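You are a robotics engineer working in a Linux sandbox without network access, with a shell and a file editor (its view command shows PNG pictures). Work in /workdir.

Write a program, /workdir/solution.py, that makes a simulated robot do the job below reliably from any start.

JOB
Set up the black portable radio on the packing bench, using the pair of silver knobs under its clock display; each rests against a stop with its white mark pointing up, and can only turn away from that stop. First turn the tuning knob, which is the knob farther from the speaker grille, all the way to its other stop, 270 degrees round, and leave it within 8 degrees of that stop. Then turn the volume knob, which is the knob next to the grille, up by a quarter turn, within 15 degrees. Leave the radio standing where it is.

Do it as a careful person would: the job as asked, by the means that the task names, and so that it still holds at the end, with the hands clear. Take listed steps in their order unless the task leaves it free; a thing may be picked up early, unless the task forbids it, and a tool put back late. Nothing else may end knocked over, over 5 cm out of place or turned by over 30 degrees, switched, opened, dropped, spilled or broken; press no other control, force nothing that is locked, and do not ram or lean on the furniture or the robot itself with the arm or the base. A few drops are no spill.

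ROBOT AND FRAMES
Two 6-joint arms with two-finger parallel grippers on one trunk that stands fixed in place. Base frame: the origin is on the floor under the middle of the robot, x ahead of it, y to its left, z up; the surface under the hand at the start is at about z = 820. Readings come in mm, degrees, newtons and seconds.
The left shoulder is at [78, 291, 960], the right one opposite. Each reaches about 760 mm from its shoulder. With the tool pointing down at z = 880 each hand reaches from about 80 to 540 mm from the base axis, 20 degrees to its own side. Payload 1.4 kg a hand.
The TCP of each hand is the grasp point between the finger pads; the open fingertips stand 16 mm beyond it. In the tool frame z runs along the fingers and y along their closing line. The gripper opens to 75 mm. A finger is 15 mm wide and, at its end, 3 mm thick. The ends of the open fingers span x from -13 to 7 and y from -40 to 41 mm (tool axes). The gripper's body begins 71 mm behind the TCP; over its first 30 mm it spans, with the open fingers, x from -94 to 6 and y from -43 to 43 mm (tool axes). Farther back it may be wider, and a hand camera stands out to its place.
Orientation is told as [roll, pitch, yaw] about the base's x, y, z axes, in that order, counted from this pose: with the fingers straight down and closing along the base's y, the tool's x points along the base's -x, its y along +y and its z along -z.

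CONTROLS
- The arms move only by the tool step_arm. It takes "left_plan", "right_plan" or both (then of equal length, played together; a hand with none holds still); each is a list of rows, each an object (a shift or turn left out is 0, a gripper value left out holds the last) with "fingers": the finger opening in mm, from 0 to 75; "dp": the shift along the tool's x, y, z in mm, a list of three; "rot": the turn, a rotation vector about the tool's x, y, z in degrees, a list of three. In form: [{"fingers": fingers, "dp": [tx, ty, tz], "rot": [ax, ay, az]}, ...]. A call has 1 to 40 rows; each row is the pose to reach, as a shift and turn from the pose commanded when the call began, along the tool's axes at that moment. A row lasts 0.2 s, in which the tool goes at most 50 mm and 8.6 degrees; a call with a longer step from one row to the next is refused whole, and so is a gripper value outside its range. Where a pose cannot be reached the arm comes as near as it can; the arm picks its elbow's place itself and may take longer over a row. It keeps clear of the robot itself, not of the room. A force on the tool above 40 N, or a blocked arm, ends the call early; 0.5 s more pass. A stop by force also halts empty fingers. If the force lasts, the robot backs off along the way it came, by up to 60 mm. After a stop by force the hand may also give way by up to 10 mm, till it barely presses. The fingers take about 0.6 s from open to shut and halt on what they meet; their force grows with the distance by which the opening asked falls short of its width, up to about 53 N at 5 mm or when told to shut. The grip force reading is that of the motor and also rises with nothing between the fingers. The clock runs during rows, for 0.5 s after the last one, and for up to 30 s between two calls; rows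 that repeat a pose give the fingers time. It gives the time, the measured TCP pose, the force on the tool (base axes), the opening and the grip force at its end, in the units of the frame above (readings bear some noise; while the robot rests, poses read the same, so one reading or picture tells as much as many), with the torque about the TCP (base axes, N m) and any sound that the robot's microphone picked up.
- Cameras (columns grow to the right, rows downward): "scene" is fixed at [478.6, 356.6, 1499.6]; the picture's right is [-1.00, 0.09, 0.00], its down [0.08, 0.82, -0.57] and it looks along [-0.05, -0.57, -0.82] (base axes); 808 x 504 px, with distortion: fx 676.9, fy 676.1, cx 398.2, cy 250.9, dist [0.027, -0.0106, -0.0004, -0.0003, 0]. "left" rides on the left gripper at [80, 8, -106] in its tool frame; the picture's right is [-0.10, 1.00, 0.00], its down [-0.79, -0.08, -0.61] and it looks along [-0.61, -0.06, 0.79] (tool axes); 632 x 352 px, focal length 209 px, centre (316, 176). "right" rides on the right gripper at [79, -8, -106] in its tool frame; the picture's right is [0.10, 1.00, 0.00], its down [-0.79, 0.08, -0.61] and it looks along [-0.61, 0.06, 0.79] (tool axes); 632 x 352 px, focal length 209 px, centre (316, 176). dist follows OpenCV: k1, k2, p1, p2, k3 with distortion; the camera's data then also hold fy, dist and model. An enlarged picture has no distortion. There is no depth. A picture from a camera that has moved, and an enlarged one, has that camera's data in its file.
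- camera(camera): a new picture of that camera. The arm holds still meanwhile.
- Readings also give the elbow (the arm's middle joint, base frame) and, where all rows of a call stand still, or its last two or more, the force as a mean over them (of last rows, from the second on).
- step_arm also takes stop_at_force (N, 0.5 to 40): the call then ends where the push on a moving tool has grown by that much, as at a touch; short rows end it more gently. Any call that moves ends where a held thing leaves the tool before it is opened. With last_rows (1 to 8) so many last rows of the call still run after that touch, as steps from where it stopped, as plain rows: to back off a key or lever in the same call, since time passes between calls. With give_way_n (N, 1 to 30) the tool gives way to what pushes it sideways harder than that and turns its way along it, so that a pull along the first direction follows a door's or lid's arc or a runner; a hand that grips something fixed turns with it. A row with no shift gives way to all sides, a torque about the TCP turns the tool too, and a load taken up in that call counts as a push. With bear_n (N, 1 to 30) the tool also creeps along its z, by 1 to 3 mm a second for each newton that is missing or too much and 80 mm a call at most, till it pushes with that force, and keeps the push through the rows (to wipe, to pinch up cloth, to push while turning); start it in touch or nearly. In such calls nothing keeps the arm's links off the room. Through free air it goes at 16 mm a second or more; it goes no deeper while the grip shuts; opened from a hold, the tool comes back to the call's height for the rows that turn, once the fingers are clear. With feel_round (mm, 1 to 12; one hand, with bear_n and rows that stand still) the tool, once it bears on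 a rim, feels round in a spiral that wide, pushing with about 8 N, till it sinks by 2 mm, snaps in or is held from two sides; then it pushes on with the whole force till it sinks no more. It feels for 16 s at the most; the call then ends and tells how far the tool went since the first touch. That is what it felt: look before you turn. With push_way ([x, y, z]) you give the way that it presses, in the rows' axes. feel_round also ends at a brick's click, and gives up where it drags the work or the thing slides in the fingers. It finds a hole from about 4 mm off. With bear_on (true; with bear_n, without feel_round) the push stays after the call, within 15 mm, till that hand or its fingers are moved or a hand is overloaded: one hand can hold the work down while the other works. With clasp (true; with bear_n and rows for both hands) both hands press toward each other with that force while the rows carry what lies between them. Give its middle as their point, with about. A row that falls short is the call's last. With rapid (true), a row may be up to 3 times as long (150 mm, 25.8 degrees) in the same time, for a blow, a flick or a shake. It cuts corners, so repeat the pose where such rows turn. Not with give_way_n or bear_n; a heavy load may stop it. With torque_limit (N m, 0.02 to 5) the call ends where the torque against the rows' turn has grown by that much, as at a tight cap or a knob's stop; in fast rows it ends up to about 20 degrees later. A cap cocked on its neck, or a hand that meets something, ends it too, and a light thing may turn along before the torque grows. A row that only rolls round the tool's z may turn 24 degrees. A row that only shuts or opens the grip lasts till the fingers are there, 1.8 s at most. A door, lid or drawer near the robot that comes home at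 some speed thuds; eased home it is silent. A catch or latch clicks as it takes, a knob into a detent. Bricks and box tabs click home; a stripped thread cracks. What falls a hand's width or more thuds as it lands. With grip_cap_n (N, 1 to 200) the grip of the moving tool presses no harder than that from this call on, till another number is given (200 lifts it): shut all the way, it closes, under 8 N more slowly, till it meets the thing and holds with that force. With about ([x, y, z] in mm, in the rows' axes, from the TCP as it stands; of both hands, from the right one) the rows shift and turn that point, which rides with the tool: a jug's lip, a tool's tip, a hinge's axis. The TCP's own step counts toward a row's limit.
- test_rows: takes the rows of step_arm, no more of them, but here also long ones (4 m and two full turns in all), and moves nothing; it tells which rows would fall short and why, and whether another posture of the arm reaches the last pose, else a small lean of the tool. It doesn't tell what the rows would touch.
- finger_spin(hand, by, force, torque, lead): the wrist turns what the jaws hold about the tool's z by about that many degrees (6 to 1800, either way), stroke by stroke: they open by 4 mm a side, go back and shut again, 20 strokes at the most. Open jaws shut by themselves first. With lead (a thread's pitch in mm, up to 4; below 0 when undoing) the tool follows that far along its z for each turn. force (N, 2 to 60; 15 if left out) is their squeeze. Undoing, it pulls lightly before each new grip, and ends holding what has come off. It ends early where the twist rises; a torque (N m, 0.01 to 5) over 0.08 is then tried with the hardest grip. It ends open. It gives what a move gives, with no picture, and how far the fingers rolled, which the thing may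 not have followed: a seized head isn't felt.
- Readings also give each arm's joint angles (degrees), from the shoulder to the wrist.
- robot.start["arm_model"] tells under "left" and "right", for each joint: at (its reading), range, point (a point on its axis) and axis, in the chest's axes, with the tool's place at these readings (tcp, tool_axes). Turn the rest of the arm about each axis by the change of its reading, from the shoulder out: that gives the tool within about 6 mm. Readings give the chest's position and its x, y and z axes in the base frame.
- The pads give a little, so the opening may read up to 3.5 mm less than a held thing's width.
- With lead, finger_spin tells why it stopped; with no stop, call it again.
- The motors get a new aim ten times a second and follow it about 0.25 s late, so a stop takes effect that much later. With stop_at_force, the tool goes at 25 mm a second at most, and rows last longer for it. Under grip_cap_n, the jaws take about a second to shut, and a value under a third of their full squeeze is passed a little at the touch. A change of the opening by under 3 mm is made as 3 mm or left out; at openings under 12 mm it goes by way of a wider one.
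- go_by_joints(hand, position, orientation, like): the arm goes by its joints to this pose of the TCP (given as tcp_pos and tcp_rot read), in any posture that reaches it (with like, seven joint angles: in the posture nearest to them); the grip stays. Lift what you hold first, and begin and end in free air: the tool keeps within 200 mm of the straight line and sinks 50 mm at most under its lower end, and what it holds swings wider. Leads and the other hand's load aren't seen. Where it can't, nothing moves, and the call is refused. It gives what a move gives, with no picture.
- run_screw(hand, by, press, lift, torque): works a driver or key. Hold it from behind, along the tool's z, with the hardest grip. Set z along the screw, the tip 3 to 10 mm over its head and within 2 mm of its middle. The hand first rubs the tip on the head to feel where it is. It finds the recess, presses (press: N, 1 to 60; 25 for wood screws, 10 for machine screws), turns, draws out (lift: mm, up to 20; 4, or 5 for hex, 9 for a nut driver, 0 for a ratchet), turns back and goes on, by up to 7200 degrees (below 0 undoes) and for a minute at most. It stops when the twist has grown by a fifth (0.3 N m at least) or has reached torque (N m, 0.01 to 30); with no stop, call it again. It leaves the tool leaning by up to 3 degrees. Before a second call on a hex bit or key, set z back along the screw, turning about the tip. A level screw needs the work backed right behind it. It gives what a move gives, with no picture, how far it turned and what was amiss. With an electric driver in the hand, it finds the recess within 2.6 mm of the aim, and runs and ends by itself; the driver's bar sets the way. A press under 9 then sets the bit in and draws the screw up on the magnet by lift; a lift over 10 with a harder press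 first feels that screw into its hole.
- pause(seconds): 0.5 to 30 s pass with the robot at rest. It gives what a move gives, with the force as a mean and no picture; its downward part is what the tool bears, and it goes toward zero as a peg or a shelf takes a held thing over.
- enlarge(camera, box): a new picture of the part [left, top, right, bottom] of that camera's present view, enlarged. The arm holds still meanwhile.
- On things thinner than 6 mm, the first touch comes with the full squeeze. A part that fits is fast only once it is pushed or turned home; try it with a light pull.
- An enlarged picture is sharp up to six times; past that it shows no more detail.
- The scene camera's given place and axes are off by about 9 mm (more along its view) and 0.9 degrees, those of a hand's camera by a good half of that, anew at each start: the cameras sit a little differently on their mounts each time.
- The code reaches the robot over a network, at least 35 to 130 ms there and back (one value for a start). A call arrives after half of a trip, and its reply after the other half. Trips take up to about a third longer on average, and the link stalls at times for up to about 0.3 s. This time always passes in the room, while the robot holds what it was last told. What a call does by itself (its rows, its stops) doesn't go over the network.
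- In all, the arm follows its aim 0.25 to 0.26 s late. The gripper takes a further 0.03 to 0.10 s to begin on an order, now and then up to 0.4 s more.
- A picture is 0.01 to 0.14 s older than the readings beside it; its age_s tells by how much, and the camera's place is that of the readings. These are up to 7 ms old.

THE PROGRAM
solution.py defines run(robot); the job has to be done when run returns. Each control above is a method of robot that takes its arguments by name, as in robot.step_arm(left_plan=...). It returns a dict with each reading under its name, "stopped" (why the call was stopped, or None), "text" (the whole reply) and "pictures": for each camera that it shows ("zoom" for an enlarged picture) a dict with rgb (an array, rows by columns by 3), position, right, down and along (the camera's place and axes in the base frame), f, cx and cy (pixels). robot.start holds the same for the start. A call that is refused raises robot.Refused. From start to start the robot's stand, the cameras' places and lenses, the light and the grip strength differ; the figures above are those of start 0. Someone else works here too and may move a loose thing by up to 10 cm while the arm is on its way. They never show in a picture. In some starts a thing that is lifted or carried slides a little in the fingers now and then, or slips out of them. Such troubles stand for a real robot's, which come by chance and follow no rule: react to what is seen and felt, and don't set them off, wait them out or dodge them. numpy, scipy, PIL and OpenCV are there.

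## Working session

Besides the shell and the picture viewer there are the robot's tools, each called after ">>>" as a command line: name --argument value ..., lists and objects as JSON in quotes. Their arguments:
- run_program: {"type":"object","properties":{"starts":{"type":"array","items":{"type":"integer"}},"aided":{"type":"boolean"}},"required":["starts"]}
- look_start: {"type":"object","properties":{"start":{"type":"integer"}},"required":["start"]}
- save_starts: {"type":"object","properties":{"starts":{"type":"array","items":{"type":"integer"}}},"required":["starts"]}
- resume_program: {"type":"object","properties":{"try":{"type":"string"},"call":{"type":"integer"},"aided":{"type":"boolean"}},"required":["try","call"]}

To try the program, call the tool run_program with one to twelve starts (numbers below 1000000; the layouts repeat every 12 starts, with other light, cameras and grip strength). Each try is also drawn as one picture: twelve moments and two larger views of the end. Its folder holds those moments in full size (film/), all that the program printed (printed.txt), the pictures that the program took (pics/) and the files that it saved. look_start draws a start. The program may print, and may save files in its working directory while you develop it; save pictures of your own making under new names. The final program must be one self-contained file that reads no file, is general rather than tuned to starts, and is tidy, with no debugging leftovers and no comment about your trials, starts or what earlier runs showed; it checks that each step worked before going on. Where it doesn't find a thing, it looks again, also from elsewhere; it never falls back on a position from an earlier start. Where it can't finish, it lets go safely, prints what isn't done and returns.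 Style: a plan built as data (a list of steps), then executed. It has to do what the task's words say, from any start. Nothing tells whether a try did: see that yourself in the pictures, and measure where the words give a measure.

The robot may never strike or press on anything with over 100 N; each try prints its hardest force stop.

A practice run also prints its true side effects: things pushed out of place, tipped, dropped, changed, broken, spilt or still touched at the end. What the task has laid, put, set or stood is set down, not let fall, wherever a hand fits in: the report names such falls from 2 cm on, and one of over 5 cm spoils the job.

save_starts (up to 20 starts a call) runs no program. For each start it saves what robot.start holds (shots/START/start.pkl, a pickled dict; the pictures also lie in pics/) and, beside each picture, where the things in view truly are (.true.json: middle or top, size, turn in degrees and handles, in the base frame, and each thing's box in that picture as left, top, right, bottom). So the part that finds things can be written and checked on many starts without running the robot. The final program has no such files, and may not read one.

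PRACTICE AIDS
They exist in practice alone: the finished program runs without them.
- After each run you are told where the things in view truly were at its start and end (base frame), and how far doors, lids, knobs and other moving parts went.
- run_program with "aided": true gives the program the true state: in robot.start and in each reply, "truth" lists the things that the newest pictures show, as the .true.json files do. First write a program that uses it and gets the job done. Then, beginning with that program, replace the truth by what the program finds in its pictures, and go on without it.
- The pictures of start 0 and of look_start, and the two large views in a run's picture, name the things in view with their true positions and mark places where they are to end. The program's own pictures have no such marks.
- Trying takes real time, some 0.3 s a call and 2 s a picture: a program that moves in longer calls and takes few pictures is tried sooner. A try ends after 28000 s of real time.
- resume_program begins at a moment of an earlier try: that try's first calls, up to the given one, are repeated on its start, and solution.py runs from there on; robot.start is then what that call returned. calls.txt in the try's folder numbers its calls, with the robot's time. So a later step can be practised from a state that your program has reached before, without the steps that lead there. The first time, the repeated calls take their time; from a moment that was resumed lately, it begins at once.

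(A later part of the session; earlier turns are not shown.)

>>> run_program --starts '[12340,56781,90122,134563,278904,312345,456786,590127,634568,778909,812350,956791]'

```text
start 12340: the program ran to its end; ended at 198 s after 166 calls; force stops 0; side effects: none; picture: runs/016_start12340/film.png
truly, at the start (base frame, mm): radio tuning knob middle [451.0, 1.0, 876.0], turned to 0.0 degrees (shut 0.0, open 270.0); radio volume knob middle [451.0, 48.0, 876.0], turned to 0.0 degrees (shut 0.0, open 270.0); radio middle [502.0, 100.0, 916.0], turned -90.0 degrees; tagging gun middle [473.0, -370.0, 835.0], turned -70.0 degrees; tagging gun trigger middle [431.0, -366.0, 835.0], slid to -0.0 (shut 0.0, open 14.0); belt buckle middle [670.0, 100.0, 824.0], turned -69.0 degrees; belt buckle middle [670.0, 40.0, 824.0], turned -62.0 degrees; belt buckle middle [670.0, -20.0, 824.0], turned -55.0 degrees
truly, at the end (base frame, mm): radio tuning knob middle [451.0, 2.0, 876.0], turned to 270.0 degrees (shut 0.0, open 270.0); radio volume knob middle [451.0, 49.0, 876.0], turned to 90.6 degrees (shut 0.0, open 270.0); radio middle [502.0, 101.0, 916.0], turned -90.0 degrees; tagging gun middle [473.0, -370.0, 835.0], turned -70.0 degrees; tagging gun trigger middle [431.0, -366.0, 835.0], slid to -0.0 (shut 0.0, open 14.0); belt pack middle [670.0, 360.0, 831.0], turned -85.0 degrees
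truly, parts that move: radio tuning knob turns from 0 (shut) to 270 (open) degrees: 0 at the start, 0 to 270 on the way, 270 at the end; radio volume knob turns from 0 (shut) to 270 (open) degrees: 0 at the start, 0 to 90.6 on the way, 90.6 at the end; tagging gun trigger slides from 0 (shut) to 14 (open) mm: -0 at the start, -0 to -0 on the way, -0 at the end
The tuning knob stands at 270 degrees.
The volume knob stands at 91 degrees.
The tuning knob stands at 270 degrees.
The volume knob stands at 91 degrees.
The radio is set up.

start 56781: the program ran to its end; ended at 209 s after 168 calls; force stops 0; side effects: none; picture: runs/016_start56781/film.png
truly, at the start (base frame, mm): radio tuning knob middle [401.0, -49.0, 876.0], turned to 0.0 degrees (shut 0.0, open 270.0); radio volume knob middle [401.0, -2.0, 876.0], turned to 0.0 degrees (shut 0.0, open 270.0); radio middle [452.0, 50.0, 916.0], turned -90.0 degrees; tagging gun middle [423.0, -420.0, 835.0], turned -70.0 degrees; tagging gun trigger middle [381.0, -416.0, 835.0], slid to -0.0 (shut 0.0, open 14.0); belt buckle middle [620.0, 50.0, 824.0], turned -69.0 degrees; belt buckle middle [620.0, -70.0, 824.0], turned -55.0 degrees; belt buckle middle [620.0, -10.0, 824.0], turned -62.0 degrees; belt pack middle [620.0, 310.0, 831.0], turned -85.0 degrees; belt buckle middle [680.0, 50.0, 824.0], turned -90.0 degrees; belt buckle middle [680.0, -70.0, 824.0], turned -76.0 degrees; belt buckle middle [680.0, -10.0, 824.0], turned -83.0 degrees
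truly, at the end (base frame, mm): radio tuning knob middle [401.0, -48.0, 876.0], turned to 269.8 degrees (shut 0.0, open 270.0); radio volume knob middle [401.0, -2.0, 876.0], turned to 89.6 degrees (shut 0.0, open 270.0); radio middle [452.0, 50.0, 916.0], turned -90.0 degrees; belt pack middle [620.0, 310.0, 831.0], turned -85.0 degrees; tagging gun middle [423.0, -420.0, 835.0], turned -70.0 degrees; tagging gun trigger middle [381.0, -416.0, 835.0], slid to -0.0 (shut 0.0, open 14.0); belt pack middle [620.0, 490.0, 831.0], turned -94.0 degrees; belt buckle middle [620.0, -70.0, 824.0], turned -55.0 degrees; belt buckle middle [620.0, -10.0, 824.0], turned -62.0 degrees; belt buckle middle [620.0, 50.0, 824.0], turned -69.0 degrees
truly, parts that move: radio tuning knob turns from 0 (shut) to 270 (open) degrees: 0 at the start, 0 to 269.8 on the way, 269.8 at the end; radio volume knob turns from 0 (shut) to 270 (open) degrees: 0 at the start, 0 to 89.6 on the way, 89.6 at the end; tagging gun trigger slides from 0 (shut) to 14 (open) mm: -0 at the start, -0 to -0 on the way, -0 at the end
The tuning knob stands at 269 degrees.
The volume knob stands at 90 degrees.
The tuning knob stands at 269 degrees.
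The volume knob stands at 90 degrees.
The radio is set up.

start 90122: the program ran to its end; ended at 191 s after 163 calls; force stops 0; side effects: none; picture: runs/016_start90122/film.png
truly, at the start (base frame, mm): radio tuning knob middle [501.0, -49.0, 876.0], turned to 0.0 degrees (shut 0.0, open 270.0); radio volume knob middle [501.0, -2.0, 876.0], turned to 0.0 degrees (shut 0.0, open 270.0); radio middle [552.0, 50.0, 916.0], turned -90.0 degrees; tagging gun trigger middle [481.0, -416.0, 835.0], slid to -0.0 (shut 0.0, open 14.0); tagging gun middle [523.0, -420.0, 835.0], turned -70.0 degrees
truly, at the end (base frame, mm): radio tuning knob middle [500.0, -48.0, 876.0], turned to 270.0 degrees (shut 0.0, open 270.0); radio volume knob middle [501.0, -1.0, 876.0], turned to 90.7 degrees (shut 0.0, open 270.0); radio middle [552.0, 51.0, 916.0], turned -90.0 degrees; tagging gun middle [523.0, -420.0, 835.0], turned -70.0 degrees; tagging gun trigger middle [481.0, -416.0, 835.0], slid to -0.0 (shut 0.0, open 14.0)
truly, parts that move: radio tuning knob turns from 0 (shut) to 270 (open) degrees: 0 at the start, 0 to 270 on the way, 270 at the end; radio volume knob turns from 0 (shut) to 270 (open) degrees: 0 at the start, 0 to 90.7 on the way, 90.7 at the end; tagging gun trigger slides from 0 (shut) to 14 (open) mm: -0 at the start, -0 to -0 on the way, -0 at the end
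The tuning knob stands at 270 degrees.
The volume knob stands at 91 degrees.
The tuning knob stands at 270 degrees.
The volume knob stands at 91 degrees.
The radio is set up.

start 134563: the program ran to its end; ended at 197 s after 161 calls; force stops 0; side effects: none; picture: runs/016_start134563/film.png
truly, at the start (base frame, mm): radio tuning knob middle [451.0, -49.0, 876.0], turned to 0.0 degrees (shut 0.0, open 270.0); radio volume knob middle [451.0, -2.0, 876.0], turned to 0.0 degrees (shut 0.0, open 270.0); radio middle [502.0, 50.0, 916.0], turned -90.0 degrees; tagging gun middle [473.0, -420.0, 835.0], turned -70.0 degrees; tagging gun trigger middle [431.0, -416.0, 835.0], slid to -0.0 (shut 0.0, open 14.0); belt buckle middle [670.0, -70.0, 824.0], turned -55.0 degrees; belt buckle middle [670.0, 50.0, 824.0], turned -69.0 degrees; belt buckle middle [670.0, -10.0, 824.0], turned -62.0 degrees; belt pack middle [670.0, 310.0, 831.0], turned -85.0 degrees
truly, at the end (base frame, mm): radio tuning knob middle [451.0, -48.0, 876.0], turned to 270.0 degrees (shut 0.0, open 270.0); radio volume knob middle [451.0, -1.0, 876.0], turned to 90.0 degrees (shut 0.0, open 270.0); radio middle [502.0, 51.0, 916.0], turned -90.0 degrees; tagging gun middle [473.0, -420.0, 835.0], turned -70.0 degrees; tagging gun trigger middle [431.0, -416.0, 835.0], slid to -0.0 (shut 0.0, open 14.0); belt pack middle [670.0, 310.0, 831.0], turned -85.0 degrees; belt pack middle [670.0, 490.0, 831.0], turned -94.0 degrees
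truly, parts that move: radio tuning knob turns from 0 (shut) to 270 (open) degrees: 0 at the start, 0 to 270 on the way, 270 at the end; radio volume knob turns from 0 (shut) to 270 (open) degrees: 0 at the start, 0 to 90 on the way, 90 at the end; tagging gun trigger slides from 0 (shut) to 14 (open) mm: -0 at the start, -0 to -0 on the way, -0 at the end
The tuning knob stands at 269 degrees.
The volume knob stands at 90 degrees.
The tuning knob stands at 270 degrees.
The volume knob stands at 90 degrees.
The radio is set up.

start 278904: the program ran to its end; ended at 198 s after 171 calls; force stops 0; side effects: none; picture: runs/016_start278904/film.png
truly, at the start (base frame, mm): radio tuning knob middle [451.0, 1.0, 876.0], turned to 0.0 degrees (shut 0.0, open 270.0); radio volume knob middle [451.0, 48.0, 876.0], turned to 0.0 degrees (shut 0.0, open 270.0); radio middle [502.0, 100.0, 916.0], turned -90.0 degrees; tagging gun middle [472.0, -370.0, 835.0], turned -70.0 degrees; tagging gun trigger middle [430.0, -366.0, 835.0], slid to -0.0 (shut 0.0, open 14.0); belt buckle middle [670.0, 100.0, 824.0], turned -69.0 degrees; belt buckle middle [670.0, 40.0, 824.0], turned -62.0 degrees; belt buckle middle [670.0, -20.0, 824.0], turned -55.0 degrees
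truly, at the end (base frame, mm): radio tuning knob middle [451.0, 1.0, 876.0], turned to 269.9 degrees (shut 0.0, open 270.0); radio volume knob middle [451.0, 48.0, 876.0], turned to 90.2 degrees (shut 0.0, open 270.0); radio middle [502.0, 100.0, 916.0], turned -90.0 degrees; tagging gun middle [472.0, -370.0, 835.0], turned -70.0 degrees; tagging gun trigger middle [430.0, -366.0, 835.0], slid to -0.0 (shut 0.0, open 14.0); belt pack middle [670.0, 360.0, 831.0], turned -85.0 degrees
truly, parts that move: radio tuning knob turns from 0 (shut) to 270 (open) degrees: 0 at the start, 0 to 270 on the way, 269.9 at the end; radio volume knob turns from 0 (shut) to 270 (open) degrees: 0 at the start, 0 to 90.2 on the way, 90.2 at the end; tagging gun trigger slides from 0 (shut) to 14 (open) mm: -0 at the start, -0 to -0 on the way, -0 at the end
The tuning knob stands at 270 degrees.
The volume knob stands at 91 degrees.
The tuning knob stands at 270 degrees.
The volume knob stands at 91 degrees.
The radio is set up.

start 312345: the program ran to its end; ended at 190 s after 166 calls; force stops 0; side effects: none; picture: runs/016_start312345/film.png
truly, at the start (base frame, mm): radio tuning knob middle [401.0, -49.0, 876.0], turned to 0.0 degrees (shut 0.0, open 270.0); radio volume knob middle [401.0, -2.0, 876.0], turned to 0.0 degrees (shut 0.0, open 270.0); radio middle [452.0, 50.0, 916.0], turned -90.0 degrees; tagging gun middle [423.0, -420.0, 835.0], turned -70.0 degrees; tagging gun trigger middle [381.0, -416.0, 835.0], slid to -0.0 (shut 0.0, open 14.0); belt buckle middle [620.0, 50.0, 824.0], turned -69.0 degrees; belt buckle middle [620.0, -70.0, 824.0], turned -55.0 degrees; belt buckle middle [620.0, -10.0, 824.0], turned -62.0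 degrees; belt pack middle [620.0, 310.0, 831.0], turned -85.0 degrees; belt buckle middle [680.0, 50.0, 824.0], turned -90.0 degrees; belt buckle middle [680.0, -70.0, 824.0], turned -76.0 degrees; belt buckle middle [680.0, -10.0, 824.0], turned -83.0 degrees
truly, at the end (base frame, mm): radio tuning knob middle [401.0, -48.0, 876.0], turned to 270.0 degrees (shut 0.0, open 270.0); radio volume knob middle [401.0, -2.0, 876.0], turned to 90.1 degrees (shut 0.0, open 270.0); radio middle [452.0, 50.0, 916.0], turned -90.0 degrees; belt pack middle [620.0, 310.0, 831.0], turned -85.0 degrees; tagging gun middle [423.0, -420.0, 835.0], turned -70.0 degrees; tagging gun trigger middle [381.0, -416.0, 835.0], slid to -0.0 (shut 0.0, open 14.0); belt pack middle [620.0, 490.0, 831.0], turned -94.0 degrees; belt buckle middle [620.0, -70.0, 824.0], turned -55.0 degrees; belt buckle middle [620.0, -10.0, 824.0], turned -62.0 degrees; belt buckle middle [620.0, 50.0, 824.0], turned -69.0 degrees
truly, parts that move: radio tuning knob turns from 0 (shut) to 270 (open) degrees: 0 at the start, 0 to 270 on the way, 270 at the end; radio volume knob turns from 0 (shut) to 270 (open) degrees: 0 at the start, 0 to 90.1 on the way, 90.1 at the end; tagging gun trigger slides from 0 (shut) to 14 (open) mm: -0 at the start, -0 to -0 on the way, -0 at the end
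The tuning knob stands at 270 degrees.
The volume knob stands at 91 degrees.
The tuning knob stands at 270 degrees.
The volume knob stands at 91 degrees.
The radio is set up.

start 456786: the program ran to its end; ended at 207 s after 181 calls; force stops 0; side effects: none; picture: runs/016_start456786/film.png
truly, at the start (base frame, mm): radio tuning knob middle [501.0, -49.0, 876.0], turned to 0.0 degrees (shut 0.0, open 270.0); radio volume knob middle [501.0, -2.0, 876.0], turned to 0.0 degrees (shut 0.0, open 270.0); radio middle [552.0, 50.0, 916.0], turned -90.0 degrees; tagging gun trigger middle [480.0, -416.0, 835.0], slid to -0.0 (shut 0.0, open 14.0); tagging gun middle [522.0, -420.0, 835.0], turned -70.0 degrees; belt buckle middle [720.0, 50.0, 824.0], turned -69.0 degrees
truly, at the end (base frame, mm): radio tuning knob middle [501.0, -49.0, 876.0], turned to 270.0 degrees (shut 0.0, open 270.0); radio volume knob middle [501.0, -2.0, 876.0], turned to 89.9 degrees (shut 0.0, open 270.0); radio middle [552.0, 50.0, 916.0], turned -90.0 degrees; tagging gun middle [522.0, -420.0, 835.0], turned -70.0 degrees
truly, parts that move: radio tuning knob turns from 0 (shut) to 270 (open) degrees: 0 at the start, 0 to 270 on the way, 270 at the end; radio volume knob turns from 0 (shut) to 270 (open) degrees: 0 at the start, 0 to 89.9 on the way, 89.9 at the end; tagging gun trigger slides from 0 (shut) to 14 (open) mm: -0 at the start, -0 to -0 on the way, -0 at the end
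The tuning knob stands at 270 degrees.
The volume knob stands at 91 degrees.
The tuning knob stands at 270 degrees.
The volume knob stands at 90 degrees.
The radio is set up.

start 590127: the program ran to its end; ended at 206 s after 163 calls; force stops 0; side effects: none; picture: runs/016_start590127/film.png
truly, at the start (base frame, mm): radio tuning knob middle [451.0, -49.0, 876.0], turned to 0.0 degrees (shut 0.0, open 270.0); radio volume knob middle [451.0, -2.0, 876.0], turned to 0.0 degrees (shut 0.0, open 270.0); radio middle [502.0, 50.0, 916.0], turned -90.0 degrees; tagging gun middle [472.0, -420.0, 835.0], turned -70.0 degrees; tagging gun trigger middle [430.0, -416.0, 835.0], slid to -0.0 (shut 0.0, open 14.0); belt buckle middle [670.0, -70.0, 824.0], turned -55.0 degrees; belt buckle middle [670.0, 50.0, 824.0], turned -69.0 degrees; belt buckle middle [670.0, -10.0, 824.0], turned -62.0 degrees
truly, at the end (base frame, mm): radio tuning knob middle [450.0, -48.0, 876.0], turned to 270.0 degrees (shut 0.0, open 270.0); radio volume knob middle [451.0, -2.0, 876.0], turned to 90.1 degrees (shut 0.0, open 270.0); radio middle [502.0, 50.0, 916.0], turned -90.0 degrees; tagging gun middle [472.0, -420.0, 835.0], turned -70.0 degrees; tagging gun trigger middle [430.0, -416.0, 835.0], slid to -0.0 (shut 0.0, open 14.0); belt pack middle [670.0, 310.0, 831.0], turned -85.0 degrees; belt buckle middle [670.0, -70.0, 824.0], turned -55.0 degrees; belt pack middle [670.0, 490.0, 831.0], turned -94.0 degrees
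truly, parts that move: radio tuning knob turns from 0 (shut) to 270 (open) degrees: 0 at the start, 0 to 270 on the way, 270 at the end; radio volume knob turns from 0 (shut) to 270 (open) degrees: 0 at the start, 0 to 90.1 on the way, 90.1 at the end; tagging gun trigger slides from 0 (shut) to 14 (open) mm: -0 at the start, -0 to -0 on the way, -0 at the end
The tuning knob stands at 270 degrees.
The volume knob stands at 91 degrees.
The tuning knob stands at 270 degrees.
The volume knob stands at 91 degrees.
The radio is set up.

start 634568: the program ran to its end; ended at 197 s after 166 calls; force stops 0; side effects: none; picture: runs/016_start634568/film.png
truly, at the start (base frame, mm): radio tuning knob middle [451.0, 1.0, 876.0], turned to 0.0 degrees (shut 0.0, open 270.0); radio volume knob middle [451.0, 48.0, 876.0], turned to 0.0 degrees (shut 0.0, open 270.0); radio middle [502.0, 100.0, 916.0], turned -90.0 degrees; tagging gun middle [473.0, -370.0, 835.0], turned -70.0 degrees; tagging gun trigger middle [431.0, -366.0, 835.0], slid to -0.0 (shut 0.0, open 14.0); belt buckle middle [670.0, -20.0, 824.0], turned -55.0 degrees; belt buckle middle [670.0, 40.0, 824.0], turned -62.0 degrees; belt buckle middle [670.0, 100.0, 824.0], turned -69.0 degrees
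truly, at the end (base frame, mm): radio tuning knob middle [451.0, 2.0, 876.0], turned to 270.0 degrees (shut 0.0, open 270.0); radio volume knob middle [451.0, 48.0, 876.0], turned to 89.8 degrees (shut 0.0, open 270.0); radio middle [502.0, 100.0, 916.0], turned -90.0 degrees; tagging gun middle [473.0, -370.0, 835.0], turned -70.0 degrees; tagging gun trigger middle [431.0, -366.0, 835.0], slid to -0.0 (shut 0.0, open 14.0); belt pack middle [670.0, 360.0, 831.0], turned -85.0 degrees
truly, parts that move: radio tuning knob turns from 0 (shut) to 270 (open) degrees: 0 at the start, 0 to 270 on the way, 270 at the end; radio volume knob turns from 0 (shut) to 270 (open) degrees: 0 at the start, 0 to 89.8 on the way, 89.8 at the end; tagging gun trigger slides from 0 (shut) to 14 (open) mm: -0 at the start, -0 to -0 on the way, -0 at the end
The tuning knob stands at 270 degrees.
The volume knob stands at 90 degrees.
The tuning knob stands at 270 degrees.
The volume knob stands at 90 degrees.
The radio is set up.

start 778909: the program ran to its end; ended at 197 s after 165 calls; force stops 0; side effects: none; picture: runs/016_start778909/film.png
truly, at the start (base frame, mm): radio tuning knob middle [401.0, -49.0, 876.0], turned to 0.0 degrees (shut 0.0, open 270.0); radio volume knob middle [401.0, -2.0, 876.0], turned to 0.0 degrees (shut 0.0, open 270.0); radio middle [452.0, 50.0, 916.0], turned -90.0 degrees; tagging gun middle [423.0, -420.0, 835.0], turned -70.0 degrees; tagging gun trigger middle [381.0, -416.0, 835.0], slid to -0.0 (shut 0.0, open 14.0); belt buckle middle [620.0, 50.0, 824.0], turned -69.0 degrees; belt buckle middle [620.0, -70.0, 824.0], turned -55.0 degrees; belt buckle middle [620.0, -10.0, 824.0], turned -62.0 degrees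; belt pack middle [620.0, 310.0, 831.0], turned -85.0 degrees; belt buckle middle [680.0, 50.0, 824.0], turned -90.0 degrees; belt buckle middle [680.0, -70.0, 824.0], turned -76.0 degrees; belt buckle middle [680.0, -10.0, 824.0], turned -83.0 degrees
truly, at the end (base frame, mm): radio tuning knob middle [401.0, -48.0, 876.0], turned to 270.0 degrees (shut 0.0, open 270.0); radio volume knob middle [401.0, -2.0, 876.0], turned to 90.5 degrees (shut 0.0, open 270.0); radio middle [452.0, 50.0, 916.0], turned -90.0 degrees; belt pack middle [620.0, 310.0, 831.0], turned -85.0 degrees; tagging gun middle [423.0, -420.0, 835.0], turned -70.0 degrees; tagging gun trigger middle [381.0, -416.0, 835.0], slid to -0.0 (shut 0.0, open 14.0); belt pack middle [620.0, 490.0, 831.0], turned -94.0 degrees; belt buckle middle [620.0, -70.0, 824.0], turned -55.0 degrees; belt buckle middle [620.0, -10.0, 824.0], turned -62.0 degrees; belt buckle middle [620.0, 50.0, 824.0], turned -69.0 degrees
truly, parts that move: radio tuning knob turns from 0 (shut) to 270 (open) degrees: 0 at the start, 0 to 270 on the way, 270 at the end; radio volume knob turns from 0 (shut) to 270 (open) degrees: 0 at the start, 0 to 90.5 on the way, 90.5 at the end; tagging gun trigger slides from 0 (shut) to 14 (open) mm: -0 at the start, -0 to -0 on the way, -0 at the end
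The tuning knob stands at 270 degrees.
The volume knob stands at 91 degrees.
The tuning knob stands at 270 degrees.
The volume knob stands at 91 degrees.
The radio is set up.

start 812350: the program ran to its end; ended at 203 s after 160 calls; force stops 0; side effects: none; picture: runs/016_start812350/film.png
truly, at the start (base frame, mm): radio tuning knob middle [501.0, -49.0, 876.0], turned to 0.0 degrees (shut 0.0, open 270.0); radio volume knob middle [501.0, -2.0, 876.0], turned to 0.0 degrees (shut 0.0, open 270.0); radio middle [552.0, 50.0, 916.0], turned -90.0 degrees; tagging gun trigger middle [480.0, -416.0, 835.0], slid to -0.0 (shut 0.0, open 14.0); tagging gun middle [522.0, -420.0, 835.0], turned -70.0 degrees; belt buckle middle [720.0, 50.0, 824.0], turned -69.0 degrees
truly, at the end (base frame, mm): radio tuning knob middle [500.0, -48.0, 876.0], turned to 270.0 degrees (shut 0.0, open 270.0); radio volume knob middle [500.0, -2.0, 876.0], turned to 90.6 degrees (shut 0.0, open 270.0); radio middle [552.0, 50.0, 916.0], turned -90.0 degrees; tagging gun middle [522.0, -420.0, 835.0], turned -70.0 degrees; tagging gun trigger middle [480.0, -416.0, 835.0], slid to -0.0 (shut 0.0, open 14.0)
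truly, parts that move: radio tuning knob turns from 0 (shut) to 270 (open) degrees: 0 at the start, 0 to 270 on the way, 270 at the end; radio volume knob turns from 0 (shut) to 270 (open) degrees: 0 at the start, 0 to 90.6 on the way, 90.6 at the end; tagging gun trigger slides from 0 (shut) to 14 (open) mm: -0 at the start, -0 to -0 on the way, -0 at the end
The tuning knob stands at 270 degrees.
The volume knob stands at 91 degrees.
The tuning knob stands at 270 degrees.
The volume knob stands at 91 degrees.
The radio is set up.

start 956791: the program ran to its end; ended at 195 s after 164 calls; force stops 0; side effects: none; picture: runs/016_start956791/film.png
truly, at the start (base frame, mm): radio tuning knob middle [451.0, -49.0, 876.0], turned to 0.0 degrees (shut 0.0, open 270.0); radio volume knob middle [451.0, -2.0, 876.0], turned to 0.0 degrees (shut 0.0, open 270.0); tagging gun middle [472.0, -420.0, 835.0], turned -70.0 degrees; radio middle [502.0, 50.0, 916.0], turned -90.0 degrees; tagging gun trigger middle [430.0, -416.0, 835.0], slid to -0.0 (shut 0.0, open 14.0); belt buckle middle [670.0, -70.0, 824.0], turned -55.0 degrees; belt buckle middle [670.0, -10.0, 824.0], turned -62.0 degrees
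truly, at the end (base frame, mm): radio tuning knob middle [451.0, -48.0, 876.0], turned to 270.0 degrees (shut 0.0, open 270.0); radio volume knob middle [451.0, -2.0, 876.0], turned to 89.8 degrees (shut 0.0, open 270.0); radio middle [502.0, 50.0, 916.0], turned -90.0 degrees; tagging gun middle [472.0, -420.0, 835.0], turned -70.0 degrees; tagging gun trigger middle [430.0, -416.0, 835.0], slid to -0.0 (shut 0.0, open 14.0); belt pack middle [670.0, 310.0, 831.0], turned -85.0 degrees
truly, parts that move: radio tuning knob turns from 0 (shut) to 270 (open) degrees: 0 at the start, 0 to 270 on the way, 270 at the end; radio volume knob turns from 0 (shut) to 270 (open) degrees: 0 at the start, 0 to 89.8 on the way, 89.8 at the end; tagging gun trigger slides from 0 (shut) to 14 (open) mm: -0 at the start, -0 to -0 on the way, -0 at the end
The tuning knob stands at 270 degrees.
The volume knob stands at 90 degrees.
The tuning knob stands at 270 degrees.
The volume knob stands at 90 degrees.
The radio is set up.
```

View /workdir/runs/016_start456786/film.png

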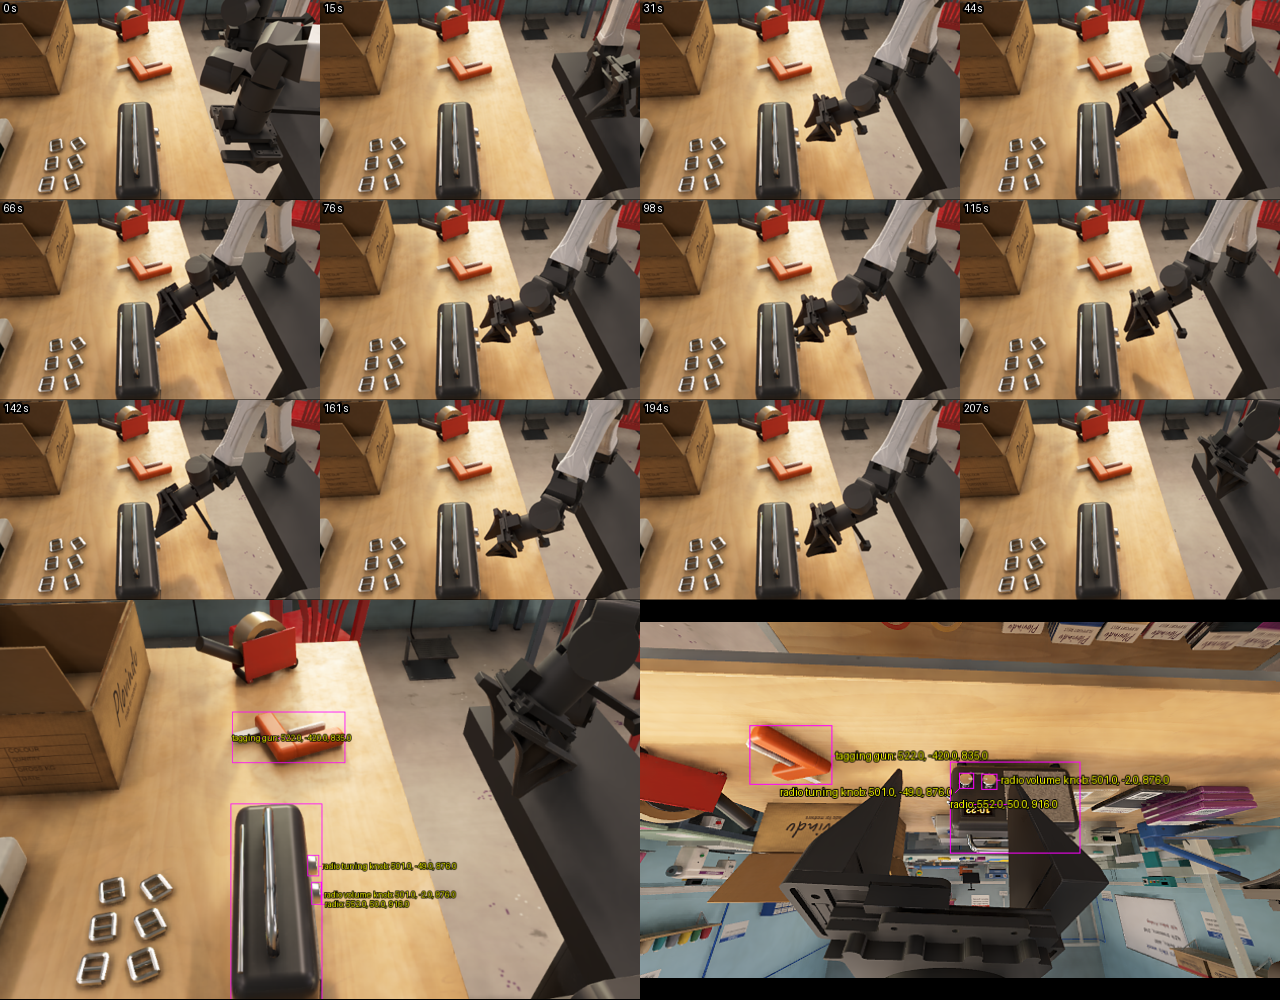

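```bash
cd /workdir && cmp solution.py runs/016_start956791/solution.py && cmp solution.py dev/final_v2.py && echo same; grep -l "Could not" runs/01[56]_*/printed.txt
```

```text
same
```

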